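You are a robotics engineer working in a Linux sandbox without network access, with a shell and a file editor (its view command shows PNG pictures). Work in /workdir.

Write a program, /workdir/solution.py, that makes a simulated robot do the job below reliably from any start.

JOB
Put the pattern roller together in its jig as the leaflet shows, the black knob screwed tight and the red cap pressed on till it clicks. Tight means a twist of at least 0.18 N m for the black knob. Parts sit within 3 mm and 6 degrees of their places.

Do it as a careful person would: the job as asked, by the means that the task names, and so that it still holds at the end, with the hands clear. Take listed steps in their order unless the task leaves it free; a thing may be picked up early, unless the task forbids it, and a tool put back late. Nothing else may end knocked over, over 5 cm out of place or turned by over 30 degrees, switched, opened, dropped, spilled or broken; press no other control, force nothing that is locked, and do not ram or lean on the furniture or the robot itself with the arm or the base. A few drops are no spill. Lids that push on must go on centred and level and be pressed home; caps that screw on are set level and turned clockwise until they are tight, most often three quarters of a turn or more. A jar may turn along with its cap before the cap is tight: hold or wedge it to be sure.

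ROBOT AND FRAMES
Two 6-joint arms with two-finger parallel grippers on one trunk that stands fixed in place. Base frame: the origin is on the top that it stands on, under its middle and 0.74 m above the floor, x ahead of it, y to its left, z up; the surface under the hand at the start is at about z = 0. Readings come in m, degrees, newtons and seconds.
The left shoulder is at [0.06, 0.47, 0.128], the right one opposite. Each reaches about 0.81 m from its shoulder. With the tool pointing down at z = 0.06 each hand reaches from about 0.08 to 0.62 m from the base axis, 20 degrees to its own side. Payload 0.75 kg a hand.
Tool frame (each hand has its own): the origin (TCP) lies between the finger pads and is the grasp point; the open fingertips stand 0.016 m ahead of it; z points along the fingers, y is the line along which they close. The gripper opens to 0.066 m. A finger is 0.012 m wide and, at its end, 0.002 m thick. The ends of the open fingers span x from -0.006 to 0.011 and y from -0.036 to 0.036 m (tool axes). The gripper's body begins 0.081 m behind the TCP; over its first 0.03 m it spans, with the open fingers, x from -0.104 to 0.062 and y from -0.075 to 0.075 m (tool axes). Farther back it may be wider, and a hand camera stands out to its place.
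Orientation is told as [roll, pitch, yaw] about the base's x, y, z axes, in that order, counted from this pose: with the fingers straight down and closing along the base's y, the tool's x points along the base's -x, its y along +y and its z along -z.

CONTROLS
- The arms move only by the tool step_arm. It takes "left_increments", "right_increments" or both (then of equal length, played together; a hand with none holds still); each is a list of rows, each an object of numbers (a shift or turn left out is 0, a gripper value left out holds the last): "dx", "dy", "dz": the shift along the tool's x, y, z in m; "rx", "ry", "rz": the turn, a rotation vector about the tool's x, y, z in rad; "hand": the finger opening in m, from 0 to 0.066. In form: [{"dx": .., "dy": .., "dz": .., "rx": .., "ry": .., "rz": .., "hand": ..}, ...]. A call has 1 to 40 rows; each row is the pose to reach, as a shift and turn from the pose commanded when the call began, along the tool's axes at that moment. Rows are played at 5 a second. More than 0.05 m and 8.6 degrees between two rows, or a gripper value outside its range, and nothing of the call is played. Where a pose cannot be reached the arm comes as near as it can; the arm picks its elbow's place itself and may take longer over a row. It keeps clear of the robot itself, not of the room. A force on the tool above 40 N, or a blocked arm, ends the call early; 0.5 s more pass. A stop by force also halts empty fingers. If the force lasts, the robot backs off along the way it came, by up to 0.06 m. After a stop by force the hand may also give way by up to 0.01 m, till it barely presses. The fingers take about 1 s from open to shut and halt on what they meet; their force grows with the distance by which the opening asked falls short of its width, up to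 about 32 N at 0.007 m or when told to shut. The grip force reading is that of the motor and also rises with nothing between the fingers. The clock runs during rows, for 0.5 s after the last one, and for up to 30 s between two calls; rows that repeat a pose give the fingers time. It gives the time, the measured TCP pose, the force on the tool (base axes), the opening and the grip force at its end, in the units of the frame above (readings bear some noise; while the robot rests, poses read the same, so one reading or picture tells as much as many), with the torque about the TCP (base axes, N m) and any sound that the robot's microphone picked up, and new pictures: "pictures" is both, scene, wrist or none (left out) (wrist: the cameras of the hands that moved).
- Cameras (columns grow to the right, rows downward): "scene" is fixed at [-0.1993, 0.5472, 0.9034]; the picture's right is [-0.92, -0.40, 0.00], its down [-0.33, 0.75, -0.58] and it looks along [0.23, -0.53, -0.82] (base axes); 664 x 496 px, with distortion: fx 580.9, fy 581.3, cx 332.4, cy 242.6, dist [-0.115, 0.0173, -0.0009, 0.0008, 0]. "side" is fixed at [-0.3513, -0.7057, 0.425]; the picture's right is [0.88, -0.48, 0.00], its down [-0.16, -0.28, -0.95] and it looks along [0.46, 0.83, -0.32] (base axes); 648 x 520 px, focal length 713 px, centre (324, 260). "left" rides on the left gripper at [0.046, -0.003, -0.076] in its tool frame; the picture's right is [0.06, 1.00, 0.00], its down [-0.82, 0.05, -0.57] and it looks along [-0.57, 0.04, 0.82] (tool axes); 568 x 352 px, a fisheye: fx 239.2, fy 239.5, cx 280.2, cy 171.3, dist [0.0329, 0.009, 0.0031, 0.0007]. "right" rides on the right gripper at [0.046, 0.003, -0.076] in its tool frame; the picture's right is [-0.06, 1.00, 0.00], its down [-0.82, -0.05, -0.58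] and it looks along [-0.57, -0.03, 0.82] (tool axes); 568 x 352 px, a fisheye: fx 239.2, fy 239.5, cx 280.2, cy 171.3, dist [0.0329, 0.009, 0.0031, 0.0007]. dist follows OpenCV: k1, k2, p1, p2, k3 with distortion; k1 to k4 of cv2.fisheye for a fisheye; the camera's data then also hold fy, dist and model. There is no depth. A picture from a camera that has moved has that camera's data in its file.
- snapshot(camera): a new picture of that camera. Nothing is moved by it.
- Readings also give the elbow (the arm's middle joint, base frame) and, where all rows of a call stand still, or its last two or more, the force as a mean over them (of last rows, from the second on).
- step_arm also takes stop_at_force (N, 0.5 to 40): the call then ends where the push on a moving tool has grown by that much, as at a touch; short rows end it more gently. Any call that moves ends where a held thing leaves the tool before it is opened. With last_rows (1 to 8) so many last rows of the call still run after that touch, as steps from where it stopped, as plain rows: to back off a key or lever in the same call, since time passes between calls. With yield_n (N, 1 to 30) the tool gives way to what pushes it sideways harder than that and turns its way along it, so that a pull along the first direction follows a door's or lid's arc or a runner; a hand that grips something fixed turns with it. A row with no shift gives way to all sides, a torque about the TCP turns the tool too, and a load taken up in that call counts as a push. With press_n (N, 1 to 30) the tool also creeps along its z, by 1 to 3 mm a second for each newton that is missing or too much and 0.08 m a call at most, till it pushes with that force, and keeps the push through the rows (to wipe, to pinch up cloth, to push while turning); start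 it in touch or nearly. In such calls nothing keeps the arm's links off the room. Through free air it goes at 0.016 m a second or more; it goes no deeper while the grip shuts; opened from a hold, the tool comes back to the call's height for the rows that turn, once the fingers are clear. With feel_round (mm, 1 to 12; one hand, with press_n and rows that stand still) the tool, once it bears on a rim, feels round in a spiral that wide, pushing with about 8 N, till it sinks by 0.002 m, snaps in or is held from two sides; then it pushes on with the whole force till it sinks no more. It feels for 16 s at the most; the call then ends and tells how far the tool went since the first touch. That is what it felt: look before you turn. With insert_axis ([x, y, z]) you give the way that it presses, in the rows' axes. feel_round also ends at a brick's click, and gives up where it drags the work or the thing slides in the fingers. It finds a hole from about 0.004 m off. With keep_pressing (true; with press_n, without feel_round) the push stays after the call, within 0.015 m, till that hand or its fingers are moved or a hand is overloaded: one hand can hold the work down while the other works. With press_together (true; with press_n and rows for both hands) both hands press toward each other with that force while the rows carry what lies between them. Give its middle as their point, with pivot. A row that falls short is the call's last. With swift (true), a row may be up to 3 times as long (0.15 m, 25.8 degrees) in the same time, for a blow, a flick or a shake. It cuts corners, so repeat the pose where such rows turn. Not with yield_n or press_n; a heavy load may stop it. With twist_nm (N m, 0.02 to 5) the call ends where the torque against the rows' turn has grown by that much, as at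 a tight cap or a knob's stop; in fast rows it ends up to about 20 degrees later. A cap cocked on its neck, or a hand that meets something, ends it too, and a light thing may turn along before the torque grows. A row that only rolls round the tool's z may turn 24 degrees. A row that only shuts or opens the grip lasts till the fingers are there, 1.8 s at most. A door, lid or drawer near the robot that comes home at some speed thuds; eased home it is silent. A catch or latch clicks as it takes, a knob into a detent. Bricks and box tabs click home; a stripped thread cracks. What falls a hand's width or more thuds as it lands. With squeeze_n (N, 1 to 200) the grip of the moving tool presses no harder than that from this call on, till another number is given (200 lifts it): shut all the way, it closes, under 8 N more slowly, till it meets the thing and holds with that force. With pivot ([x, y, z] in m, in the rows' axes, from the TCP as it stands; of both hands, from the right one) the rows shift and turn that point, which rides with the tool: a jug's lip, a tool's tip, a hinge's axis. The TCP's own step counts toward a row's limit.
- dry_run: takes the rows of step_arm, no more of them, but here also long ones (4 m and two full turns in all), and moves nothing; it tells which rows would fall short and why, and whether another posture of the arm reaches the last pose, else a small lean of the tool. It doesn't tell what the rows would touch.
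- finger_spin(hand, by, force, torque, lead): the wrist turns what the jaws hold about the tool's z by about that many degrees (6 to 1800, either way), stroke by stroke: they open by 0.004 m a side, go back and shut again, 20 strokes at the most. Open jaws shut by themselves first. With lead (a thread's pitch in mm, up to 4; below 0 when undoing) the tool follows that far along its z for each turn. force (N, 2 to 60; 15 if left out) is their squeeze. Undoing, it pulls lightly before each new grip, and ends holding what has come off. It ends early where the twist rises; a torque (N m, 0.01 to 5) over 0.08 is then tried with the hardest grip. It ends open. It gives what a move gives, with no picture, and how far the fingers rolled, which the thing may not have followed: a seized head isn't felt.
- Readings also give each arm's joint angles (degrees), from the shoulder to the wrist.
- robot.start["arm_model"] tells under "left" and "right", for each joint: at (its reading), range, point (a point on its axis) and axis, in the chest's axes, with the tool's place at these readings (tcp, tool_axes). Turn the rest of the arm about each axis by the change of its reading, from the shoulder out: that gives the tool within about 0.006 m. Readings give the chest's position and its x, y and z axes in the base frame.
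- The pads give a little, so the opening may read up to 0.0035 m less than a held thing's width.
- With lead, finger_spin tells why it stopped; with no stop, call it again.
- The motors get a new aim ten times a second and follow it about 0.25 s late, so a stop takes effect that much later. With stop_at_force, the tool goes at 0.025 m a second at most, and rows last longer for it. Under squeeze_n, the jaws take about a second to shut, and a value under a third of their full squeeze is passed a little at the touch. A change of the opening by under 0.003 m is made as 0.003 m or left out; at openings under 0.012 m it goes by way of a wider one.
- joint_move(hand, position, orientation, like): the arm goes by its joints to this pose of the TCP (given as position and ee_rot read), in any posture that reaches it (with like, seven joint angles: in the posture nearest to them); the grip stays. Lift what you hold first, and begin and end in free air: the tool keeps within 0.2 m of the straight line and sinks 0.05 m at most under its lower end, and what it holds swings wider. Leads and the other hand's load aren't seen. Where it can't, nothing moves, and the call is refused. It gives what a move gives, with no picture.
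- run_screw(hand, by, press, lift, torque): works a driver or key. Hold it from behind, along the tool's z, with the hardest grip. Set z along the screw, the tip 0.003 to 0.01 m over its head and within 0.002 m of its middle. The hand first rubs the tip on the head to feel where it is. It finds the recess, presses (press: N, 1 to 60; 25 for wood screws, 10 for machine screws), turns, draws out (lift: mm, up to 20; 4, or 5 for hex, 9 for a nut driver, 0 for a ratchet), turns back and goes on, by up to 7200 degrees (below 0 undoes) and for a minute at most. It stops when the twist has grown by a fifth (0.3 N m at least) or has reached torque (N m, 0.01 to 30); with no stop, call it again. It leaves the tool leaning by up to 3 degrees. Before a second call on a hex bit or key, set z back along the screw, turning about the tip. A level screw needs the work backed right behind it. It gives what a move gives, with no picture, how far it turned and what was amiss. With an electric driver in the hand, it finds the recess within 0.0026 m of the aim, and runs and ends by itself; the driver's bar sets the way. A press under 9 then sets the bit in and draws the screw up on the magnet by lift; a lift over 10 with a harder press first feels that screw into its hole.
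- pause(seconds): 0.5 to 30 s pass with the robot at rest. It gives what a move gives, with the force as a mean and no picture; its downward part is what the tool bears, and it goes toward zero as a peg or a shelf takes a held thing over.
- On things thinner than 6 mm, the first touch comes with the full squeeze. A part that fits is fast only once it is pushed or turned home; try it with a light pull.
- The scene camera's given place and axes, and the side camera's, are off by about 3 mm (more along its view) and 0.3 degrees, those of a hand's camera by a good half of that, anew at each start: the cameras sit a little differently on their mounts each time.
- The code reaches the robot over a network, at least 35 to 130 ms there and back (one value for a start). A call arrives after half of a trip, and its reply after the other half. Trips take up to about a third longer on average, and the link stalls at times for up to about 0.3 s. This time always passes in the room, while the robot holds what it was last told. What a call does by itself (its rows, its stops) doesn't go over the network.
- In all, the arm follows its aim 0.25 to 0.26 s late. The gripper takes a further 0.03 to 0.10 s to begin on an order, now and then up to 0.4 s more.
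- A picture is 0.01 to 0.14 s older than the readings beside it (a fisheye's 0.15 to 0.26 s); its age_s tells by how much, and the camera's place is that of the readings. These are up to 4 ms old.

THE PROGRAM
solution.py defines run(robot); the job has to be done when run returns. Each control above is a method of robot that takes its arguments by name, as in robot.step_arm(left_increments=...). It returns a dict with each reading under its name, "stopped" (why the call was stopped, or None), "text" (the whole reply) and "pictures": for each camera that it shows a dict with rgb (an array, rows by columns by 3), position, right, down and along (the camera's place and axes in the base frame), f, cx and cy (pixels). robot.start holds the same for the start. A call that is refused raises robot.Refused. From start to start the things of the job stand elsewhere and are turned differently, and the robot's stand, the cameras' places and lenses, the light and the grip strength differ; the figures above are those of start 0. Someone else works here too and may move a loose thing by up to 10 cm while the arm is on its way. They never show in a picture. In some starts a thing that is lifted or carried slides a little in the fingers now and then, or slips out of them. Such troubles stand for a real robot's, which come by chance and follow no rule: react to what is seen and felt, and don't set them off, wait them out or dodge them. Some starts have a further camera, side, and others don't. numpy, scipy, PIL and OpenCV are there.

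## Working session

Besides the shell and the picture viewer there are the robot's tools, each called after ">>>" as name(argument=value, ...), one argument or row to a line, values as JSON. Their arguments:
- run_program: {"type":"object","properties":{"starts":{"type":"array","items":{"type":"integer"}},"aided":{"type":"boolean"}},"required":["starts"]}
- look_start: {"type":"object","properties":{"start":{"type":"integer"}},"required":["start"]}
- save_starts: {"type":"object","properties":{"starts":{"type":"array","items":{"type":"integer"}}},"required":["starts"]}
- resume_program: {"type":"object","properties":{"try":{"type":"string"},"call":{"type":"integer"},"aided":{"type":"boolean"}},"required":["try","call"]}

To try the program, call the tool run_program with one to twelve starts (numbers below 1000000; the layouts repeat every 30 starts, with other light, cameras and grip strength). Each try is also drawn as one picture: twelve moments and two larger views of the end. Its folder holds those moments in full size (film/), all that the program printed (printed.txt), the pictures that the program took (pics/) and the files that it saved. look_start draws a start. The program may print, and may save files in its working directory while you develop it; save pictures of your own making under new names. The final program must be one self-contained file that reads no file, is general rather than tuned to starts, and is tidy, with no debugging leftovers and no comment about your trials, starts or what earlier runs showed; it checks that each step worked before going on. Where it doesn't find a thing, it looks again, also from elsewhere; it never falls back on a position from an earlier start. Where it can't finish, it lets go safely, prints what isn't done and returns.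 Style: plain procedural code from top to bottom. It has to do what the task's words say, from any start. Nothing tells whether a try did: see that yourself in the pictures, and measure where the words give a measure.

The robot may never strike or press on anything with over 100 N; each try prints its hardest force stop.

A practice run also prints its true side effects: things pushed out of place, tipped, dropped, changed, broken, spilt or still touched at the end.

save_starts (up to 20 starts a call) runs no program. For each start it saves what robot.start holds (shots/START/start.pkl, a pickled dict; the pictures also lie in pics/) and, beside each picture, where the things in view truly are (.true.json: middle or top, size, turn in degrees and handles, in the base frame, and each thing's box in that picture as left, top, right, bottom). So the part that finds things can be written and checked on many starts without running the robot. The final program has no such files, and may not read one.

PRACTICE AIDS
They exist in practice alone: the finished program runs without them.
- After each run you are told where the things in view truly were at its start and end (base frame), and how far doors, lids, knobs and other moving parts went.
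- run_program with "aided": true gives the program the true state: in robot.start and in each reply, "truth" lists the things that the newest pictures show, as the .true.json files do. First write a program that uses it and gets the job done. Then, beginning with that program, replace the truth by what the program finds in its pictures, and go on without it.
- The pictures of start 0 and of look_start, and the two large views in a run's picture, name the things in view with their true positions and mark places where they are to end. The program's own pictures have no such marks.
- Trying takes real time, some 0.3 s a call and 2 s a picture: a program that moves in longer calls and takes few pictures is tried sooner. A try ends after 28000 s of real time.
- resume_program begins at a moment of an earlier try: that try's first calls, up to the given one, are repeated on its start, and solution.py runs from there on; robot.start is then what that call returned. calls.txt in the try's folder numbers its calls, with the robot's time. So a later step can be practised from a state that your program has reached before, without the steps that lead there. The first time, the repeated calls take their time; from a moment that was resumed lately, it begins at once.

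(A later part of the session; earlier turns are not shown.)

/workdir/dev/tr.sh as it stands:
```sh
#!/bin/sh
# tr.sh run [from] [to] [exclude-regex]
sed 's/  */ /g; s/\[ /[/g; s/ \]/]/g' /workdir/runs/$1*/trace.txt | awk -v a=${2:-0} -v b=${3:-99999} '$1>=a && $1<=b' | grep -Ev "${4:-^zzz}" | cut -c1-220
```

>>> run_program(
  starts=[31,33,66,67,69,71,72,73,74,75,76,100],
)

```text
start 31: the program ran to its end; ended at 832 s after 410 calls; force stops 0; side effects: none; picture: runs/024_start31/film.png
truly, at the start (base frame, m): blue wave ring middle [0.15, 0.212, 0.015], turned -90.0 degrees; orange diamond ring middle [0.055, 0.297, 0.015], turned -78.0 degrees; teal bubble ring middle [0.15, 0.297, 0.015], turned -66.0 degrees; red zigzag ring middle [0.055, 0.212, 0.015], turned -54.0 degrees; brass collar middle [0.078, 0.358, 0.012], turned 90.0 degrees; brass collar middle [0.128, 0.358, 0.012], turned 90.0 degrees; square core middle [0.156, -0.161, 0.036], turned -97.0 degrees; ink roller middle [0.148, -0.225, 0.044], turned -97.0 degrees; wooden grip middle [0.14, -0.29, 0.044], turned -97.0 degrees; side plate middle [0.025, -0.209, 0.019], turned -97.0 degrees; black knob middle [0.083, -0.257, 0.017], turned 83.0 degrees; red axle cap middle [0.094, -0.178, 0.016], turned 83.0 degrees; pattern roller leaflet middle [0.395, 0.051, 0.133], turned -85.0 degrees; roller frame middle [0.125, 0.03, 0.072], turned -90.0 degrees; roller jig middle [0.125, 0.03, 0.015], turned -90.0 degrees; ring board middle [0.1, 0.275, 0.004], turned -90.0 degrees
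truly, at the end (base frame, m): blue wave ring middle [0.126, 0.086, 0.045], turned -90.0 degrees; orange diamond ring middle [0.125, 0.085, 0.059], turned -90.0 degrees; teal bubble ring middle [0.125, 0.086, 0.073], turned -90.0 degrees; red zigzag ring middle [0.125, 0.086, 0.087], turned -90.0 degrees; brass collar middle [0.126, 0.085, 0.098], turned 77.0 degrees; brass collar middle [0.125, 0.085, 0.035], turned 84.0 degrees; square core middle [0.125, 0.085, 0.066], turned -90.0 degrees; ink roller middle [0.125, 0.045, 0.067], turned -97.0 degrees; wooden grip middle [0.124, -0.029, 0.067], turned -97.0 degrees; side plate middle [0.126, 0.029, 0.106], turned -91.0 degrees; black knob middle [0.124, -0.03, 0.118], turned 51.0 degrees; red axle cap middle [0.125, 0.085, 0.117], turned 82.0 degrees; large blue pan middle [0.197, -0.432, 0.008], turned -88.0 degrees; ring board middle [0.1, 0.275, 0.004], turned -90.0 degrees; large pink pan middle [0.27, -0.432, 0.008], turned -84.0 degrees; roller parts board middle [0.086, -0.219, 0.011], turned -98.0 degrees
153 red ring: it is not where it was seen
410 The roller is put together.

start 33: the program ran to its end; ended at 797 s after 392 calls; force stops 0; side effects: none; picture: runs/024_start33/film.png
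truly, at the start (base frame, m): blue wave ring middle [0.16, 0.209, 0.015], turned -92.0 degrees; orange diamond ring middle [0.068, 0.297, 0.015], turned -80.0 degrees; teal bubble ring middle [0.163, 0.294, 0.015], turned -68.0 degrees; red zigzag ring middle [0.065, 0.212, 0.015], turned -56.0 degrees; brass collar middle [0.093, 0.357, 0.012], turned 88.0 degrees; brass collar middle [0.143, 0.356, 0.012], turned 88.0 degrees; square core middle [0.14, -0.149, 0.036], turned -85.0 degrees; ink roller middle [0.146, -0.214, 0.044], turned -85.0 degrees; wooden grip middle [0.152, -0.278, 0.044], turned -85.0 degrees; side plate middle [0.022, -0.225, 0.019], turned -85.0 degrees; black knob middle [0.09, -0.259, 0.017], turned 95.0 degrees; red axle cap middle [0.082, -0.179, 0.016], turned 95.0 degrees; pattern roller leaflet middle [0.403, -0.069, 0.133], turned -71.0 degrees; roller frame middle [0.125, 0.03, 0.072], turned -90.0 degrees; roller jig middle [0.125, 0.03, 0.015], turned -90.0 degrees; ring board middle [0.112, 0.274, 0.004], turned -92.0 degrees
truly, at the end (base frame, m): blue wave ring middle [0.125, 0.085, 0.045], turned -91.0 degrees; orange diamond ring middle [0.126, 0.085, 0.059], turned -91.0 degrees; teal bubble ring middle [0.126, 0.084, 0.073], turned -90.0 degrees; red zigzag ring middle [0.125, 0.084, 0.087], turned -90.0 degrees; brass collar middle [0.125, 0.084, 0.098], turned 72.0 degrees; brass collar middle [0.125, 0.084, 0.035], turned 77.0 degrees; square core middle [0.125, 0.084, 0.066], turned -90.0 degrees; ink roller middle [0.125, 0.045, 0.067], turned -86.0 degrees; wooden grip middle [0.125, -0.03, 0.067], turned -89.0 degrees; side plate middle [0.125, 0.028, 0.106], turned -91.0 degrees; black knob middle [0.125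, -0.03, 0.118], turned 66.0 degrees; red axle cap middle [0.125, 0.085, 0.117], turned 94.0 degrees; ring board middle [0.112, 0.273, 0.004], turned -92.0 degrees; large blue pan middle [0.197, -0.432, 0.008], turned -88.0 degrees; large pink pan middle [0.27, -0.432, 0.008], turned -84.0 degrees; roller parts board middle [0.084, -0.22, 0.011], turned -85.0 degrees
392 The roller is put together.

start 66: the program ran to its end; ended at 910 s after 429 calls; force stops 0; side effects: none; picture: runs/024_start66/film.png
truly, at the start (base frame, m): blue wave ring middle [0.134, 0.208, 0.015], turned -97.0 degrees; orange diamond ring middle [0.05, 0.305, 0.015], turned -85.0 degrees; teal bubble ring middle [0.144, 0.292, 0.015], turned -73.0 degrees; red zigzag ring middle [0.039, 0.22, 0.015], turned -61.0 degrees; brass collar middle [0.081, 0.362, 0.012], turned 83.0 degrees; brass collar middle [0.131, 0.356, 0.012], turned 83.0 degrees; square core middle [0.129, -0.131, 0.036], turned -72.0 degrees; ink roller middle [0.149, -0.193, 0.044], turned -72.0 degrees; wooden grip middle [0.17, -0.255, 0.044], turned -72.0 degrees; side plate middle [0.032, -0.232, 0.019], turned -72.0 degrees; black knob middle [0.105, -0.25, 0.017], turned 108.0 degrees; red axle cap middle [0.08, -0.174, 0.016], turned 108.0 degrees; pattern roller leaflet middle [0.428, 0.067, 0.133], turned -82.0 degrees; roller frame middle [0.125, 0.03, 0.072], turned -90.0 degrees; roller jig middle [0.125, 0.03, 0.015], turned -90.0 degrees; teal t-shirt middle [0.508, 0.554, 0.03], its own corners (two of the hem, then the upper outer ends) [[0.543, 0.542, 0.002], [0.534, 0.484, 0.002], [0.553, 0.521, 0.023], [0.474, 0.553, 0.002]], the middle of its top edge [0.475, 0.49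, 0.003], 21% lying open
truly, at the end (base frame, m): blue wave ring middle [0.126, 0.086, 0.045], turned -90.0 degrees; orange diamond ring middle [0.126, 0.085, 0.059], turned -90.0 degrees; teal bubble ring middle [0.126, 0.085, 0.073], turned -90.0 degrees; red zigzag ring middle [0.126, 0.086, 0.087], turned -90.0 degrees; brass collar middle [0.126, 0.085, 0.098], turned 71.0 degrees; square core middle [0.126, 0.085, 0.066], turned -90.0 degrees; ink roller middle [0.126, 0.045, 0.067], turned -73.0 degrees; wooden grip middle [0.125, -0.03, 0.067], turned -72.0 degrees; side plate middle [0.126, 0.029, 0.106], turned -91.0 degrees; black knob middle [0.125, -0.03, 0.118], turned 62.0 degrees; red axle cap middle [0.126, 0.085, 0.117], turned 107.0 degrees; ring board middle [0.092, 0.277, 0.004], turned -97.0 degrees; large blue pan middle [0.197, -0.432, 0.008], turned -88.0 degrees; large pink pan middle [0.27, -0.432, 0.008], turned -84.0 degrees; roller parts board middle [0.091, -0.215, 0.011], turned -72.0 degrees; large red pan middle [0.197, -0.492, 0.008], turned -94.0 degrees
429 The roller is put together.

start 67: the program ran to its end; ended at 864 s after 422 calls; force stops 0; side effects: none; picture: runs/024_start67/film.png
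truly, at the start (base frame, m): blue wave ring middle [0.152, 0.21, 0.015], turned -98.0 degrees; orange diamond ring middle [0.069, 0.307, 0.015], turned -86.0 degrees; teal bubble ring middle [0.163, 0.295, 0.015], turned -74.0 degrees; red zigzag ring middle [0.058, 0.223, 0.015], turned -62.0 degrees; brass collar middle [0.1, 0.364, 0.012], turned 82.0 degrees; brass collar middle [0.15, 0.358, 0.012], turned 82.0 degrees; square core middle [0.151, -0.158, 0.036], turned -104.0 degrees; ink roller middle [0.136, -0.222, 0.044], turned -104.0 degrees; wooden grip middle [0.121, -0.285, 0.044], turned -104.0 degrees; side plate middle [0.015, -0.193, 0.019], turned -104.0 degrees; black knob middle [0.068, -0.247, 0.017], turned 76.0 degrees; red axle cap middle [0.087, -0.169, 0.016], turned 76.0 degrees; pattern roller leaflet middle [0.451, 0.106, 0.133], turned -93.0 degrees; roller frame middle [0.125, 0.03, 0.072], turned -90.0 degrees; roller jig middle [0.125, 0.03, 0.015], turned -90.0 degrees; ring board middle [0.111, 0.279, 0.004], turned -98.0 degrees
truly, at the end (base frame, m): blue wave ring middle [0.126, 0.086, 0.045], turned -90.0 degrees; orange diamond ring middle [0.126, 0.085, 0.059], turned -90.0 degrees; teal bubble ring middle [0.126, 0.085, 0.073], turned -90.0 degrees; red zigzag ring middle [0.126, 0.085, 0.087], turned -90.0 degrees; brass collar middle [0.126, 0.086, 0.098], turned 63.0 degrees; brass collar middle [0.125, 0.086, 0.035], turned 69.0 degrees; square core middle [0.126, 0.086, 0.066], turned -90.0 degrees; ink roller middle [0.125, 0.046, 0.067], turned -104.0 degrees; wooden grip middle [0.125, -0.029, 0.067], turned -104.0 degrees; side plate middle [0.126, 0.029, 0.106], turned -90.0 degrees; black knob middle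 [0.125, -0.029, 0.118], turned 42.0 degrees; red axle cap middle [0.126, 0.086, 0.117], turned 78.0 degrees; ring board middle [0.111, 0.279, 0.004], turned -98.0 degrees; large blue pan middle [0.197, -0.432, 0.008], turned -88.0 degrees; large pink pan middle [0.27, -0.432, 0.008], turned -84.0 degrees; roller parts board middle [0.075, -0.209, 0.011], turned -104.0 degrees
422 The roller is put together.

start 69: the program ran to its end; ended at 804 s after 416 calls; force stops 0; side effects: none; picture: runs/024_start69/film.png
truly, at the start (base frame, m): blue wave ring middle [0.16, 0.208, 0.015], turned -96.0 degrees; orange diamond ring middle [0.074, 0.302, 0.015], turned -84.0 degrees; teal bubble ring middle [0.168, 0.293, 0.015], turned -72.0 degrees; red zigzag ring middle [0.065, 0.218, 0.015], turned -60.0 degrees; brass collar middle [0.102, 0.361, 0.012], turned 84.0 degrees; brass collar middle [0.152, 0.356, 0.012], turned 84.0 degrees; square core middle [0.14, -0.143, 0.036], turned -94.0 degrees; ink roller middle [0.135, -0.208, 0.044], turned -94.0 degrees; wooden grip middle [0.131, -0.273, 0.044], turned -94.0 degrees; side plate middle [0.012, -0.2, 0.019], turned -94.0 degrees; black knob middle [0.073, -0.244, 0.017], turned 86.0 degrees; red axle cap middle [0.078, -0.164, 0.016], turned 86.0 degrees; pattern roller leaflet middle [0.421, 0.067, 0.133], turned -92.0 degrees; roller frame middle [0.125, 0.03, 0.072], turned -90.0 degrees; roller jig middle [0.125, 0.03, 0.015], turned -90.0 degrees; ring board middle [0.116, 0.276, 0.004], turned -96.0 degrees
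truly, at the end (base frame, m): blue wave ring middle [0.126, 0.084, 0.045], turned -90.0 degrees; orange diamond ring middle [0.125, 0.084, 0.059], turned -90.0 degrees; teal bubble ring middle [0.125, 0.084, 0.073], turned -90.0 degrees; red zigzag ring middle [0.125, 0.084, 0.087], turned -90.0 degrees; brass collar middle [0.126, 0.083, 0.098], turned 70.0 degrees; brass collar middle [0.126, 0.083, 0.035], turned 69.0 degrees; square core middle [0.126, 0.083, 0.066], turned -90.0 degrees; ink roller middle [0.125, 0.043, 0.067], turned -94.0 degrees; wooden grip middle [0.124, -0.032, 0.067], turned -90.0 degrees; side plate middle [0.125, 0.027, 0.106], turned -91.0 degrees; black knob middle [0.124, -0.032, 0.118], turned 38.0 degrees; red axle cap middle [0.126, 0.083, 0.117], turned 83.0 degrees; large blue pan middle [0.197, -0.432, 0.008], turned -88.0 degrees; ring board middle [0.116, 0.276, 0.004], turned -96.0 degrees; large pink pan middle [0.27, -0.432, 0.008], turned -84.0 degrees; roller parts board middle [0.073, -0.205, 0.011], turned -94.0 degrees
416 The roller is put together.

start 71: the program ran to its end; ended at 659 s after 337 calls; force stops 0; side effects: none; picture: runs/024_start71/film.png
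truly, at the start (base frame, m): blue wave ring middle [0.14, 0.212, 0.015], turned -91.0 degrees; orange diamond ring middle [0.046, 0.298, 0.015], turned -79.0 degrees; teal bubble ring middle [0.141, 0.296, 0.015], turned -67.0 degrees; red zigzag ring middle [0.045, 0.213, 0.015], turned -55.0 degrees; brass collar middle [0.07, 0.359, 0.012], turned 89.0 degrees; brass collar middle [0.12, 0.358, 0.012], turned 89.0 degrees; square core middle [0.137, -0.172, 0.036], turned -104.0 degrees; ink roller middle [0.121, -0.235, 0.044], turned -104.0 degrees; wooden grip middle [0.105, -0.298, 0.044], turned -104.0 degrees; side plate middle [0.001, -0.205, 0.019], turned -104.0 degrees; black knob middle [0.053, -0.259, 0.017], turned 76.0 degrees; red axle cap middle [0.073, -0.182, 0.016], turned 76.0 degrees; pattern roller leaflet middle [0.422, -0.054, 0.133], turned -84.0 degrees; roller frame middle [0.125, 0.03, 0.072], turned -90.0 degrees; roller jig middle [0.125, 0.03, 0.015], turned -90.0 degrees; ring board middle [0.091, 0.275, 0.004], turned -91.0 degrees
truly, at the end (base frame, m): blue wave ring middle [0.125, 0.086, 0.045], turned -90.0 degrees; orange diamond ring middle [0.125, 0.086, 0.059], turned -90.0 degrees; teal bubble ring middle [0.125, 0.087, 0.073], turned -90.0 degrees; red zigzag ring middle [0.125, 0.087, 0.087], turned -90.0 degrees; brass collar middle [0.07, 0.359, 0.012], turned 89.0 degrees; brass collar middle [0.125, 0.086, 0.035], turned 67.0 degrees; square core middle [0.125, 0.086, 0.066], turned -90.0 degrees; ink roller middle [0.121, -0.236, 0.044], turned -105.0 degrees; wooden grip middle [0.105, -0.299, 0.044], turned -105.0 degrees; side plate middle [0.001, -0.205, 0.019], turned -105.0 degrees; black knob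 middle [0.053, -0.26, 0.017], turned 75.0 degrees; red axle cap middle [0.073, -0.182, 0.016], turned 75.0 degrees; ring board middle [0.091, 0.275, 0.004], turned -91.0 degrees; large blue pan middle [0.197, -0.432, 0.008], turned -88.0 degrees; large pink pan middle [0.27, -0.432, 0.008], turned -84.0 degrees; large red pan middle [0.197, -0.492, 0.008], turned -94.0 degrees
10 collar: the arm fell short
16 collar: the arm fell short
22 collar: the arm fell short
28 collar: the arm fell short
234 collar: the arm fell short
245 collar: the arm fell short
256 collar: the arm fell short
267 collar: the arm fell short
278 collar: the arm fell short
289 collar: the arm fell short
300 collar: the arm fell short
311 collar: the arm fell short
322 collar: the arm fell short
333 collar: the arm fell short
337 Not done: collar, grip, ink roller, side plate, red cap, knob

start 72: the program ran to its end; ended at 840 s after 410 calls; force stops 0; side effects: none; picture: runs/024_start72/film.png
truly, at the start (base frame, m): blue wave ring middle [0.134, 0.208, 0.015], turned -94.0 degrees; orange diamond ring middle [0.046, 0.3, 0.015], turned -82.0 degrees; teal bubble ring middle [0.14, 0.293, 0.015], turned -70.0 degrees; red zigzag ring middle [0.039, 0.215, 0.015], turned -58.0 degrees; brass collar middle [0.073, 0.359, 0.012], turned 86.0 degrees; brass collar middle [0.123, 0.355, 0.012], turned 86.0 degrees; square core middle [0.148, -0.154, 0.036], turned -99.0 degrees; ink roller middle [0.139, -0.218, 0.044], turned -99.0 degrees; wooden grip middle [0.129, -0.282, 0.044], turned -99.0 degrees; side plate middle [0.016, -0.199, 0.019], turned -99.0 degrees; black knob middle [0.073, -0.249, 0.017], turned 81.0 degrees; red axle cap middle [0.085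, -0.169, 0.016], turned 81.0 degrees; pattern roller leaflet middle [0.392, 0.157, 0.133], turned -92.0 degrees; roller frame middle [0.125, 0.03, 0.072], turned -90.0 degrees; roller jig middle [0.125, 0.03, 0.015], turned -90.0 degrees; ring board middle [0.089, 0.275, 0.004], turned -94.0 degrees
truly, at the end (base frame, m): blue wave ring middle [0.125, 0.085, 0.045], turned -90.0 degrees; orange diamond ring middle [0.126, 0.085, 0.059], turned -90.0 degrees; teal bubble ring middle [0.125, 0.084, 0.073], turned -90.0 degrees; red zigzag ring middle [0.125, 0.084, 0.087], turned -90.0 degrees; brass collar middle [0.126, 0.085, 0.098], turned 79.0 degrees; brass collar middle [0.125, 0.085, 0.035], turned 80.0 degrees; square core middle [0.126, 0.085, 0.066], turned -90.0 degrees; ink roller middle [0.125, 0.045, 0.067], turned -99.0 degrees; wooden grip middle [0.124, -0.03, 0.067], turned -98.0 degrees; side plate middle [0.125, 0.028, 0.106], turned -91.0 degrees; black knob middle [0.124, -0.031, 0.118], turned 53.0 degrees; red axle cap middle [0.125, 0.084, 0.117], turned 81.0 degrees; large blue pan middle [0.197, -0.432, 0.008], turned -88.0 degrees; large pink pan middle [0.27, -0.432, 0.008], turned -84.0 degrees; ring board middle [0.089, 0.275, 0.004], turned -94.0 degrees; large red pan middle [0.197, -0.492, 0.008], turned -94.0 degrees
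410 The roller is put together.

start 73: the program ran to its end; ended at 837 s after 409 calls; force stops 0; side effects: none; picture: runs/024_start73/film.png
truly, at the start (base frame, m): blue wave ring middle [0.148, 0.214, 0.015], turned -87.0 degrees; orange diamond ring middle [0.048, 0.293, 0.015], turned -75.0 degrees; teal bubble ring middle [0.143, 0.299, 0.015], turned -63.0 degrees; red zigzag ring middle [0.053, 0.208, 0.015], turned -51.0 degrees; brass collar middle [0.068, 0.355, 0.012], turned 93.0 degrees; brass collar middle [0.117, 0.358, 0.012], turned 93.0 degrees; square core middle [0.139, -0.152, 0.036], turned -99.0 degrees; ink roller middle [0.128, -0.216, 0.044], turned -99.0 degrees; wooden grip middle [0.118, -0.28, 0.044], turned -99.0 degrees; side plate middle [0.006, -0.196, 0.019], turned -99.0 degrees; black knob middle [0.063, -0.246, 0.017], turned 81.0 degrees; red axle cap middle [0.075, -0.167, 0.016], turned 81.0 degrees; pattern roller leaflet middle [0.419, 0.051, 0.133], turned -93.0 degrees; roller frame middle [0.125, 0.03, 0.072], turned -90.0 degrees; roller jig middle [0.125, 0.03, 0.015], turned -90.0 degrees; ring board middle [0.094, 0.274, 0.004], turned -87.0 degrees
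truly, at the end (base frame, m): blue wave ring middle [0.125, 0.088, 0.045], turned -90.0 degrees; orange diamond ring middle [0.126, 0.087, 0.059], turned -90.0 degrees; teal bubble ring middle [0.126, 0.087, 0.073], turned -90.0 degrees; red zigzag ring middle [0.126, 0.087, 0.087], turned -90.0 degrees; brass collar middle [0.125, 0.088, 0.098], turned 83.0 degrees; brass collar middle [0.125, 0.088, 0.035], turned 87.0 degrees; square core middle [0.126, 0.088, 0.066], turned -90.0 degrees; ink roller middle [0.125, 0.048, 0.067], turned -79.0 degrees; wooden grip middle [0.124, -0.027, 0.067], turned -90.0 degrees; side plate middle [0.125, 0.031, 0.106], turned -91.0 degrees; black knob middle [0.124, -0.027, 0.118], turned 51.0 degrees; red axle cap middle [0.125, 0.088, 0.118], turned 81.0 degrees; ring board middle [0.094, 0.274, 0.004], turned -87.0 degrees; large blue pan middle [0.197, -0.432, 0.008], turned -88.0 degrees; large pink pan middle [0.27, -0.432, 0.008], turned -84.0 degrees; large red pan middle [0.197, -0.492, 0.008], turned -94.0 degrees
103 orange ring: it is not where it was seen
409 The roller is put together.

start 74: the program ran to its end; ended at 821 s after 420 calls; force stops 0; side effects: none; picture: runs/024_start74/film.png
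truly, at the start (base frame, m): blue wave ring middle [0.152, 0.21, 0.015], turned -89.0 degrees; orange diamond ring middle [0.055, 0.292, 0.015], turned -77.0 degrees; teal bubble ring middle [0.15, 0.295, 0.015], turned -65.0 degrees; red zigzag ring middle [0.057, 0.207, 0.015], turned -53.0 degrees; brass collar middle [0.076, 0.354, 0.012], turned 91.0 degrees; brass collar middle [0.126, 0.355, 0.012], turned 91.0 degrees; square core middle [0.141, -0.142, 0.036], turned -89.0 degrees; ink roller middle [0.142, -0.207, 0.044], turned -89.0 degrees; wooden grip middle [0.144, -0.272, 0.044], turned -89.0 degrees; side plate middle [0.018, -0.21, 0.019], turned -89.0 degrees; black knob middle [0.083, -0.248, 0.017], turned 91.0 degrees; red axle cap middle [0.081, -0.168, 0.016], turned 91.0 degrees; pattern roller leaflet middle [0.381, 0.064, 0.133], turned -101.0 degrees; roller frame middle [0.125, 0.03, 0.072], turned -90.0 degrees; roller jig middle [0.125, 0.03, 0.015], turned -90.0 degrees; ring board middle [0.1, 0.271, 0.004], turned -89.0 degrees
truly, at the end (base frame, m): blue wave ring middle [0.126, 0.086, 0.045], turned -90.0 degrees; orange diamond ring middle [0.126, 0.086, 0.059], turned -90.0 degrees; teal bubble ring middle [0.126, 0.086, 0.073], turned -90.0 degrees; red zigzag ring middle [0.126, 0.086, 0.087], turned -90.0 degrees; brass collar middle [0.126, 0.086, 0.098], turned 82.0 degrees; brass collar middle [0.126, 0.085, 0.035], turned 84.0 degrees; square core middle [0.126, 0.086, 0.066], turned -90.0 degrees; ink roller middle [0.125, 0.045, 0.067], turned -90.0 degrees; wooden grip middle [0.125, -0.03, 0.067], turned -90.0 degrees; side plate middle [0.125, 0.028, 0.106], turned -91.0 degrees; black knob middle [0.125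, -0.029, 0.118], turned 62.0 degrees; red axle cap middle [0.126, 0.086, 0.117], turned 91.0 degrees; large blue pan middle [0.197, -0.432, 0.008], turned -88.0 degrees; ring board middle [0.1, 0.271, 0.004], turned -89.0 degrees; large pink pan middle [0.27, -0.432, 0.008], turned -84.0 degrees; roller parts board middle [0.08, -0.208, 0.011], turned -89.0 degrees
420 The roller is put together.

start 75: the program ran to its end; ended at 821 s after 405 calls; force stops 0; side effects: none; picture: runs/024_start75/film.png
truly, at the start (base frame, m): blue wave ring middle [0.151, 0.213, 0.015], turned -92.0 degrees; orange diamond ring middle [0.059, 0.301, 0.015], turned -80.0 degrees; teal bubble ring middle [0.154, 0.298, 0.015], turned -68.0 degrees; red zigzag ring middle [0.056, 0.216, 0.015], turned -56.0 degrees; brass collar middle [0.083, 0.361, 0.012], turned 88.0 degrees; brass collar middle [0.133, 0.36, 0.012], turned 88.0 degrees; square core middle [0.126, -0.14, 0.036], turned -84.0 degrees; ink roller middle [0.132, -0.205, 0.044], turned -84.0 degrees; wooden grip middle [0.139, -0.27, 0.044], turned -84.0 degrees; side plate middle [0.009, -0.218, 0.019], turned -84.0 degrees; black knob middle [0.077, -0.251, 0.017], turned 96.0 degrees; red axle cap middle [0.069, -0.171, 0.016], turned 96.0 degrees; pattern roller leaflet middle [0.43, -0.014, 0.133], turned -102.0 degrees; roller frame middle [0.125, 0.03, 0.072], turned -90.0 degrees; roller jig middle [0.125, 0.03, 0.015], turned -90.0 degrees; ring board middle [0.103, 0.277, 0.004], turned -92.0 degrees
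truly, at the end (base frame, m): blue wave ring middle [0.126, 0.087, 0.045], turned -90.0 degrees; orange diamond ring middle [0.126, 0.087, 0.059], turned -91.0 degrees; teal bubble ring middle [0.126, 0.087, 0.073], turned -91.0 degrees; red zigzag ring middle [0.126, 0.087, 0.087], turned -91.0 degrees; brass collar middle [0.126, 0.087, 0.098], turned 73.0 degrees; brass collar middle [0.126, 0.086, 0.035], turned 79.0 degrees; square core middle [0.126, 0.087, 0.066], turned -91.0 degrees; ink roller middle [0.125, 0.047, 0.067], turned -85.0 degrees; wooden grip middle [0.125, -0.028, 0.067], turned -87.0 degrees; side plate middle [0.125, 0.03, 0.106], turned -91.0 degrees; black knob middle [0.125, -0.028, 0.118], turned 68.0 degrees; red axle cap middle [0.126, 0.087, 0.117], turned 97.0 degrees; ring board middle [0.103, 0.277, 0.004], turned -92.0 degrees; large blue pan middle [0.197, -0.432, 0.008], turned -88.0 degrees; large pink pan middle [0.27, -0.432, 0.008], turned -84.0 degrees; large red pan middle [0.197, -0.492, 0.008], turned -94.0 degrees
405 The roller is put together.

start 76: the program ran to its end; ended at 848 s after 409 calls; force stops 0; side effects: none; picture: runs/024_start76/film.png
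truly, at the start (base frame, m): blue wave ring middle [0.148, 0.207, 0.015], turned -90.0 degrees; orange diamond ring middle [0.052, 0.292, 0.015], turned -78.0 degrees; teal bubble ring middle [0.147, 0.292, 0.015], turned -66.0 degrees; red zigzag ring middle [0.053, 0.207, 0.015], turned -54.0 degrees; brass collar middle [0.075, 0.353, 0.012], turned 90.0 degrees; brass collar middle [0.125, 0.353, 0.012], turned 90.0 degrees; square core middle [0.132, -0.135, 0.036], turned -76.0 degrees; ink roller middle [0.147, -0.198, 0.044], turned -76.0 degrees; wooden grip middle [0.162, -0.261, 0.044], turned -76.0 degrees; side plate middle [0.027, -0.227, 0.019], turned -76.0 degrees; black knob middle [0.098, -0.251, 0.017], turned 104.0 degrees; red axle cap middle [0.079, -0.173, 0.016], turned 104.0 degrees; pattern roller leaflet middle [0.431, 0.037, 0.133], turned -110.0 degrees; roller frame middle [0.125, 0.03, 0.072], turned -90.0 degrees; roller jig middle [0.125, 0.03, 0.015], turned -90.0 degrees; ring board middle [0.097, 0.27, 0.004], turned -90.0 degrees
truly, at the end (base frame, m): blue wave ring middle [0.127, 0.085, 0.045], turned -91.0 degrees; orange diamond ring middle [0.127, 0.085, 0.059], turned -91.0 degrees; teal bubble ring middle [0.127, 0.085, 0.073], turned -91.0 degrees; red zigzag ring middle [0.127, 0.085, 0.087], turned -91.0 degrees; brass collar middle [0.126, 0.085, 0.098], turned 91.0 degrees; brass collar middle [0.126, 0.085, 0.035], turned 72.0 degrees; square core middle [0.126, 0.085, 0.066], turned -91.0 degrees; ink roller middle [0.126, 0.045, 0.067], turned -78.0 degrees; wooden grip middle [0.125, -0.03, 0.067], turned -78.0 degrees; side plate middle [0.126, 0.029, 0.106], turned -91.0 degrees; black knob middle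 [0.125, -0.03, 0.118], turned 42.0 degrees; red axle cap middle [0.126, 0.085, 0.117], turned 99.0 degrees; large blue pan middle [0.197, -0.432, 0.008], turned -88.0 degrees; ring board middle [0.097, 0.27, 0.004], turned -90.0 degrees; large pink pan middle [0.27, -0.432, 0.008], turned -84.0 degrees; roller parts board middle [0.086, -0.214, 0.011], turned -77.0 degrees
409 The roller is put together.

start 100: the program ran to its end; ended at 863 s after 440 calls; force stops 0; side effects: none; picture: runs/024_start100/film.png
truly, at the start (base frame, m): blue wave ring middle [0.15, 0.212, 0.015], turned -90.0 degrees; orange diamond ring middle [0.055, 0.297, 0.015], turned -78.0 degrees; teal bubble ring middle [0.15, 0.297, 0.015], turned -66.0 degrees; red zigzag ring middle [0.055, 0.212, 0.015], turned -54.0 degrees; brass collar middle [0.078, 0.358, 0.012], turned 90.0 degrees; brass collar middle [0.128, 0.358, 0.012], turned 90.0 degrees; square core middle [0.125, -0.134, 0.036], turned -95.0 degrees; ink roller middle [0.119, -0.199, 0.044], turned -95.0 degrees; wooden grip middle [0.113, -0.263, 0.044], turned -95.0 degrees; side plate middle [-0.004, -0.187, 0.019], turned -95.0 degrees; black knob middle [0.056, -0.233, 0.017], turned 85.0 degrees; red axle cap middle [0.063, -0.153, 0.016], turned 85.0 degrees; pattern roller leaflet middle [0.408, 0.089, 0.133], turned -105.0 degrees; roller frame middle [0.125, 0.03, 0.072], turned -90.0 degrees; roller jig middle [0.125, 0.03, 0.015], turned -90.0 degrees; ring board middle [0.1, 0.275, 0.004], turned -90.0 degrees
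truly, at the end (base frame, m): blue wave ring middle [0.126, 0.085, 0.045], turned -90.0 degrees; orange diamond ring middle [0.125, 0.085, 0.059], turned -90.0 degrees; teal bubble ring middle [0.125, 0.085, 0.073], turned -90.0 degrees; red zigzag ring middle [0.125, 0.085, 0.087], turned -90.0 degrees; brass collar middle [0.125, 0.085, 0.098], turned 78.0 degrees; brass collar middle [0.126, 0.085, 0.035], turned 69.0 degrees; square core middle [0.126, 0.085, 0.066], turned -90.0 degrees; ink roller middle [0.125, 0.045, 0.067], turned -91.0 degrees; wooden grip middle [0.125, -0.03, 0.067], turned -90.0 degrees; side plate middle [0.125, 0.028, 0.106], turned -91.0 degrees; black knob middle [0.125, -0.03, 0.118], turned 44.0 degrees; red axle cap middle [0.126, 0.085, 0.117], turned 84.0 degrees; ring board middle [0.1, 0.275, 0.004], turned -90.0 degrees; large blue pan middle [0.197, -0.432, 0.008], turned -88.0 degrees; large pink pan middle [0.27, -0.432, 0.008], turned -84.0 degrees; large red pan middle [0.197, -0.492, 0.008], turned -94.0 degrees
182 collar: the arm fell short
190 collar: the arm fell short
440 The roller is put together.
```

```bash
cd /workdir; cp -r src dev/src_024; sh dev/tr.sh 024_start71 0 45 'jig' | cut -c1-330; echo; sh dev/tr.sh 024_start71 222 247 | cut -c1-300
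```

```text
0 STEP collar
2 mv r F [200. -320. 220.] miss [0.6 -0.3 0.5] 0.5 F [1.7, 2.3, 1.1] 
4 mv l F [140. 140. 230.] miss [1. 0.3 -3.7] 0.6 F [1.6, -4.0, 0.2] 
5 mv l F [151.3 85.8 190.3] miss [-1.9 0.2 -1.6] 0.6 F [-2.2, 6.3, -2.0] 
6 mv l F [131.3 85.8 200.3] miss [1.5 -0.7 1.6] 0.4 F [1.1, -6.7, 2.6] 
7 mv l F [131.3 75.8 165.3] miss [-0.7 -0.3 -0.5] 0.4 F [-1.0, 5.2, -1.3] 
8 mv l F [110. 260. 180.] miss [1.9 1. 1.6] 0.7 F [1.5, -4.0, 0.8] 
8 survey [('orange ring', [55, 301, 7], 0.96), ('collar', [130, 360, 10], 0.95), ('blue ring', [150, 214, 6], 0.94), ('red ring', [54, 216, 8], 0.91), ('teal ring', [151, 300, 6], 0.88), ('collar', [79, 361, 7], 0.73)]
9 dry every row is in reach
9 plan {'pitch': 10.0, 'swing': 23.422, 'gap': 0.035, 'yaw': -0.15} [25.3 16.1]
10 TEXT step_arm None ["left hand out of reach, approached as far as the arm can: row 13 (row 13: the arm would meet the robot's body; short by 0.013 m and 0.0 degrees)"]
10 PRINT collar: the arm fell short
12 mv l F [156.8 369. 160.1] miss [-1.3 1.7 -1.9] 0.7 F [-0.7, -0.8, -3.8] 
14 mv l F [110. 260. 180.] miss [-2.2 -0.6 0.4] 0.4 F [0.6, 3.3, -2.7] 
14 survey [('blue ring', [149, 214, 6], 0.95), ('orange ring', [55, 301, 8], 0.95), ('red ring', [53, 216, 6], 0.92), ('collar', [128, 360, 11], 0.9), ('teal ring', [151, 300, 6], 0.79), ('collar', [79, 362, 7], 0.74)]
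15 dry every row is in reach
15 plan {'pitch': 10.0, 'swing': 23.169, 'gap': 0.035, 'yaw': -0.146} [25.5 15.9]
16 TEXT step_arm None ["left hand out of reach, approached as far as the arm can: row 13 (row 13: the arm would meet the robot's body; short by 0.015 m and 0.0 degrees)"]
16 PRINT collar: the arm fell short
18 mv l F [157.5 370.3 160.2] miss [-1.2 0.2 -2.5] 0.9 F [-0.1, -0.6, -2.0] 
20 mv l F [110. 260. 180.] miss [0.8 -0.1 0.7] 0.2 F [-1.0, 3.6, -1.8] 
20 survey [('orange ring', [55, 301, 8], 0.94), ('red ring', [54, 216, 7], 0.91), ('blue ring', [150, 214, 5], 0.9), ('collar', [129, 360, 11], 0.85), ('teal ring', [151, 300, 6], 0.83), ('collar', [79, 361, 7], 0.71)]
21 dry every row is in reach
21 plan {'pitch': 10.0, 'swing': 23.343, 'gap': 0.035, 'yaw': -0.148} [25.4 16.]
22 TEXT step_arm None ["left hand out of reach, approached as far as the arm can: row 13 (row 13: the arm would meet the robot's body; short by 0.015 m and 0.0 degrees)"]
22 PRINT collar: the arm fell short
24 mv l F [158.4 369.7 160.1] miss [-2.1 2.2 -3.6] 0.6 F [0.0, -0.9, -3.0] 
26 mv l F [110. 260. 180.] miss [-0. -0.6 -1.2] 0.1 F [-1.7, 4.1, -2.7] 
26 survey [('orange ring', [55, 301, 8], 0.97), ('red ring', [54, 216, 7], 0.9), ('collar', [129, 360, 12], 0.87), ('teal ring', [151, 300, 6], 0.85), ('blue ring', [150, 214, 5], 0.83), ('collar', [79, 362, 8], 0.71)]
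27 dry every row is in reach
27 plan {'pitch': 10.0, 'swing': 23.168, 'gap': 0.035, 'yaw': -0.146} [25.5 15.9]
28 TEXT step_arm None ["left hand out of reach, approached as far as the arm can: row 13 (row 13: the arm would meet the robot's body; short by 0.014 m and 0.0 degrees)"]
28 PRINT collar: the arm fell short
30 mv l F [156.9 369.9 160.1] miss [-1. 1.6 -3.1] 0.9 F [0.9, 0.9, -3.4] 
32 mv l F [110. 260. 180.] miss [-0.5 0.4 -0.6] 0.1 F [-0.6, 4.2, -2.2] 
32 survey [('blue ring', [150, 214, 6], 0.95), ('orange ring', [55, 301, 7], 0.93), ('red ring', [54, 216, 7], 0.91), ('teal ring', [151, 299, 7], 0.88), ('collar', [129, 360, 10], 0.87), ('collar', [79, 361, 7], 0.72)]
33 dry left hand would fall short: row 6 (row 6: the arm would meet the robot's body; short by 0.004 m and 0.0 degrees; another posture of the arm reaches th
34 dry left hand would fall short: row 6, 7, 8, 9, 10, 11, 12, 13 (row 6: the arm would meet the robot's body; short by 0.009 m and 0.0 degrees; another post
35 dry left hand would fall short: row 3, 6, 7, 8, 9, 10, 11, 12, 13 (row 3: the arm would meet the robot's body; short by 0.016 m and 0.0 degrees; another p
36 dry left hand would fall short: row 4, 5, 6, 7, 8, 9, 10, 11, 12, 13 (row 4: the arm would meet the robot's body; short by 0.024 m and 0.0 degrees; anothe
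37 dry left hand would fall short: row 3, 5, 6, 7, 8, 9, 10, 11, 12, 13 (row 3: the arm would meet the robot's body; short by 0.019 m and 0.0 degrees; anothe
38 dry left hand would fall short: row 4, 5, 6, 7, 8, 9, 10, 11, 12, 13 (row 4: the arm would meet the robot's body; short by 0.025 m and 0.0 degrees; anothe
39 dry left hand would fall short: row 3, 6, 7, 8, 9, 10, 11, 12, 13 (row 3: the arm would meet the robot's body; short by 0.019 m and 0.0 degrees; another p
40 dry left hand would fall short: row 3, 6, 7, 8, 9, 10, 11, 12, 13 (row 3: the arm would meet the robot's body; short by 0.016 m and 0.0 degrees; another p
41 dry left hand would fall short: row 3, 6, 7, 8, 9, 10, 11, 12, 13 (row 3: the arm would meet the robot's body; short by 0.02 m and 0.0 degrees; another po
42 dry left hand would fall short: row 3, 6, 7, 8, 9, 10, 11, 12, 13 (row 3: the arm would meet the robot's body; short by 0.019 m and 0.0 degrees; another p
43 dry left hand would fall short: row 3, 5, 6, 7, 8, 9, 10, 11, 12, 13 (row 3: the arm would meet the robot's body; short by 0.02 m and 0.0 degrees; another
44 dry left hand would fall short: row 3, 5, 6, 7, 8, 9, 10, 11, 12, 13 (row 3: the arm would meet the robot's body; short by 0.019 m and 0.0 degrees; anothe
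44 plan None None
45 mv l F [143.4 336.1 73.7] miss [1.7 -1.8 1.5] 0.5 F [0.7, -1.2, 1.1] 
45 part True 1.00/108 [130.4 361. 6.7 0. 0.1 -0.]

222 mv l c [132.8 86.1 109.2] miss [0.3 -0.1 -1.3] 0.2 F [-0.7, -0.7, 1.7] foot [0.3 57. 89.2 0.1 0.2 0.2]
223 mv l c [132.8 86.1 106.4] miss [0.4 0.3 -0.2] 0.1 F [0.6, -1.2, 2.2] foot [0.4 57.3 87.6 -0. 0.1 0.]
224 mv l c [132.8 86.1 98.3] miss [0.3 -0.3 0.8] 0.3 F [1.2, 0.6, 6.6] foot [0.4 56.8 80.5 0.2 -0.2 0.2]
226 mv l F [132.1 86. 172.9] miss [0.1 -1.4 -1.9] 0.1 F [0.2, 0.9, -2.9] 
226 jig True 0.81/282 [132.1 33.2 -0.1 0.1 -0. -0.4]
226 PLACED red ring True 0.83/58 [0.3 57.2 80. 0. 0.5 -5.7]
226 CHECKPOINT t=456.2 wall=699
226 STEP collar
227 mv l F [110. 260. 180.] miss [-0.1 1. 2.] 0.5 F [1.8, -4.3, 0.1] 
227 survey [('collar', [80, 363, 7], 0.71)]
228 mv l F [85.1 335.3 70.6] miss [0.8 -0.8 -0.8] 0.2 F [-0.7, -1.1, 2.9] 
228 part True 1.00/108 [80.3 362.3 8.3 0.1 -0. -0.]
229 mv l F [85.4 334.7 40.5] miss [-0. 1.4 -0.1] 0.5 F [1.2, -1.3, 1.7] 
229 part True 1.00/108 [80.4 362.6 7.3 0.2 0. -0.]
230 dry left hand would fall short: row 1, 2 (row 1: the arm would meet the robot's body; short by 0.012 m and 3.0 degrees; no clear posture reaches the last 
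231 dry left hand would fall short: row 1, 2 (row 1: the arm would meet the robot's body; short by 0.008 m and 10.0 degrees; no clear posture reaches the last
232 dry left hand would fall short: row 1, 2 (row 1: the arm would meet the robot's body; short by 0.005 m and 10.0 degrees; no clear posture reaches the last
233 dry left hand would fall short: row 1, 2 (row 1: the arm would meet the robot's body; short by 0.003 m and 8.0 degrees; another posture of the arm reaches
234 TEXT step_arm None ["left hand out of reach, approached as far as the arm can: row 9 (row 9: the arm would meet the robot's body; short by 0.003 m and 0.0 degrees)"]
234 PRINT collar: the arm fell short
236 mv l F [83.8 339.1 154.9] miss [-1.1 2.9 1.1] 0.2 F [1.1, 0.2, -4.0] 
238 mv l F [110. 260. 180.] miss [-1.1 0.9 2.2] 0.2 F [0.6, -0.6, -2.7] 
238 survey [('collar', [80, 362, 7], 0.72)]
239 mv l F [85.4 334.8 70.3] miss [0.2 -1.1 -0.7] 0.2 F [-0.2, 0.0, 2.7] 
239 part True 1.00/108 [80.3 362.5 6.2 0.1 -0. 0.]
240 mv l F [85.5 334.9 38.5] miss [0.1 -0.9 1.1] 0.2 F [0.6, -0.4, 1.8] 
240 part True 0.99/107 [80.3 362.2 5.6 0.2 0. 0.]
241 dry left hand would fall short: row 1, 2 (row 1: the arm would meet the robot's body; short by 0.012 m and 3.0 degrees; no clear posture reaches the last 
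242 dry left hand would fall short: row 1, 2 (row 1: the arm would meet the robot's body; short by 0.009 m and 9.0 degrees; no clear posture reaches the last 
243 dry left hand would fall short: row 1, 2 (row 1: the arm would meet the robot's body; short by 0.006 m and 9.0 degrees; no clear posture reaches the last 
244 dry left hand would fall short: row 1, 2 (row 1: the arm would meet the robot's body; short by 0.004 m and 8.0 degrees; no clear posture reaches the last 
245 TEXT step_arm None ["left hand out of reach, approached as far as the arm can: row 8 (row 8: the arm would meet the robot's body; short by 0.003 m and 0.0 degrees)"]
245 PRINT collar: the arm fell short
247 mv l F [84.6 339.1 154.9] miss [-0.1 0.8 0.1] 0.3 F [-0.2, -1.3, -3.9] 
```

```bash
cd /workdir && sh dev/tr.sh 024_start100 172 215 | cut -c1-300; grep -h -i "snap" runs/024_*/trace.txt | cut -c1-200
```

```text
172 mv l c [135.1 83.1 111.7] miss [0.6 0.3 -2.1] 0.3 F [0.9, -0.6, 2.2] foot [0.6 57.4 90.9 0.2 -0.1 1.]
173 mv l c [135.1 83.1 108.7] miss [0.3 0.1 -0.5] 0.3 F [1.3, -1.3, 0.6] foot [0.3 57.2 89.5 0.2 -0.1 1.]
174 mv l c [135.1 83.1 105.7] miss [-0.5 -0.2 -1.1] 0.5 F [0.0, 0.2, 1.8] foot [-0.5 57. 85.9 0.5 0.1 0.8]
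175 mv l c [135. 83.1 98.2] miss [-0.4 -0.3 1.2] 0.4 F [0.3, -1.1, 7.5] foot [-0.5 56.8 80.8 0.4 0.1 0.1]
177 mv l F [134.6 83.7 172.9] miss [0.4 0.1 0.2] 0.2 F [0.8, 0.7, -3.5] 
177 jig True 0.82/285 [134.9 29.9 0.3 0. 0. -0.2]
177 PLACED red ring True 0.93/56 [-0.2 57.2 80.5 0.3 0. 0.]
177 CHECKPOINT t=351.4 wall=605
177 STEP collar
178 mv l F [110. 260. 180.] miss [0.7 0. 3.5] 1.1 F [1.0, -5.4, 1.0] 
178 survey [('collar', [89, 358, 7], 0.85)]
179 mv l F [95.5 331.2 70.4] miss [-0.4 1. -0.2] 0.6 F [0.7, -0.3, 2.3] 
179 part True 1.00/108 [88.6 358. 7.3 0.1 0. -0.]
180 mv l F [95.5 330.8 39.6] miss [0.1 -1.1 -0.2] 0.4 F [0.6, -0.9, 2.6] 
180 part True 1.00/108 [88.4 358.1 6.1 0.3 0. 0.]
181 dry every row is in reach
182 TEXT step_arm None ["left hand out of reach, approached as far as the arm can: row 8 (row 8: the arm would meet the robot's body; short by 0.004 m and 0.0 degrees)"]
182 PRINT collar: the arm fell short
184 mv l F [92.4 343.9 157.4] miss [-0.6 1.9 -0.8] 0.2 F [-0.2, -0.5, -3.4] 
186 mv l F [110. 260. 180.] miss [0.6 0.5 0.] 0.2 F [-0.9, 4.8, -1.9] 
186 survey [('collar', [88, 358, 7], 0.87)]
187 mv l F [94.9 330.7 70.7] miss [-0.7 0.7 -0.6] 0.2 F [0.1, -1.8, 1.9] 
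187 part True 1.00/108 [88.4 357.8 7.1 0.1 0. -0.]
188 mv l F [95.2 330.5 39.4] miss [-0.1 -0.2 -0.2] 0.1 F [-0.3, -1.6, 2.5] 
188 part True 0.93/100 [88.5 357.7 6. 0.2 0. -0.]
189 dry every row is in reach
190 TEXT step_arm None ["left hand out of reach, approached as far as the arm can: row 7 (row 7: the arm would meet the robot's body; short by 0.004 m and 0.0 degrees)"]
190 PRINT collar: the arm fell short
192 mv l F [92.5 343.9 157.4] miss [-0.3 1.9 -0.5] 0.1 F [1.3, 0.7, -4.3] 
194 mv l F [110. 260. 180.] miss [-1.1 0. 0.1] 0.1 F [0.3, 4.7, -1.9] 
194 survey [('collar', [88, 357, 8], 0.81)]
195 mv l F [95.1 329.8 71.3] miss [0.7 0.1 -0.] 0.1 F [-0.2, -0.7, 1.8] 
195 part True 1.00/108 [88.7 357.4 6.9 0.1 0. 0.]
196 mv l F [95.6 330.1 39.1] miss [0. 0.1 1.5] 0.2 F [1.3, -0.5, 3.3] 
196 part True 0.97/105 [88.8 357.2 6.3 0.2 0. 0.]
197 dry every row is in reach
198 mv l F [91.3 346.6 34.8] miss [0.4 -3.2 -0.3] 0.4 F [1.0, -4.8, -1.5] 
199 mv l F [91.3 346.6 34.8] miss [0.2 -1.9 -0.4] 0.3 F [0.7, -3.9, -2.0] 
200 mv l F [91.3 346.6 34.8] miss [0.4 -1.1 -0.1] 0.2 F [-0.1, -4.7, -2.1] 
201 mv l c [91.3 346.6 31.8] miss [0.4 -0.5 -0.3] 0.2 F [1.2, -1.2, 6.7] 
202 mv l c [91.3 346.6 30.8] miss [0.2 -0.5 0.8] 0.3 F [2.2, -4.1, -0.1] 
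203 mv l c [91.3 346.6 29.8] miss [0.2 -0.5 1.2] 0.3 F [1.1, -0.1, 17.8] 
204 mv l c [91.3 346.6 28.8] miss [0.2 -0.4 2.1] 0.4 F [-0.7, -0.6, 22.0] 
205 mv l c [99.5 314.3 28.8] miss [-1.6 0.6 2.2] 1.2 F [-2.7, 8.2, 13.2] 
206 mv l c [99.3 315.3 46.2] miss [-0.1 -1.6 -1.4] 0.3 F [0.1, -4.2, -1.8] 
207 mv l F [99.2 313.7 158.1] miss [1.8 -2.3 2.3] 0.6 F [-1.5, 0.3, -2.3] 
208 mv l F [110. 260. 180.] miss [-0.9 -0.3 -3.9] 0.7 F [-0.3, 4.3, -1.7] 
208 survey [('collar', [96, 323, 5], 0.92)]
209 dry every row is in reach
209 plan {'pitch': 10.0, 'swing': 12.274, 'gap': 0.035, 'yaw': -0.21} [29.1 7.2]
210 mv l F [126.4 324.1 74.2] miss [-1.3 2.4 -2.1] 0.5 F [1.3, 0.6, 2.5] 
210 part True 0.94/61 [96.5 323.6 6.3 0.1 -0. 0.]
211 mv l F [97.8 317.3 44.1] miss [0.9 -2. 1.3] 0.3 F [0.8, -0.8, 3.3] 
211 part True 0.88/95 [96.3 323.6 7. 0.2 -0. 0.]
212 mv l F [97.6 317.6 35.7] miss [-1. 0.6 0.4] 0.2 F [-0.7, -1.5, 3.6] 
213 mv l F [97.6 317.6 28.5] miss [-0.5 0.9 -0.2] 0.1 F [-0.6, -1.5, 2.9] 
214 mv l F [97.6 317.6 26.] miss [0.5 -0.3 0.5] 0.2 F [0.1, -1.3, 2.4] 
348 TEXT step_arm None ['heard: snap']
324 TEXT step_arm None ['heard: snap']
308 TEXT step_arm None ['heard: snap']
334 TEXT step_arm None ['heard: snap']
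334 TEXT step_arm None ['heard: snap']
328 TEXT step_arm None ['heard: snap']
317 TEXT step_arm None ['heard: snap']
314 TEXT step_arm None ['heard: snap']
340 TEXT step_arm None ['heard: snap']
321 TEXT step_arm None ['heard: snap']
316 TEXT step_arm None ['heard: snap']
```

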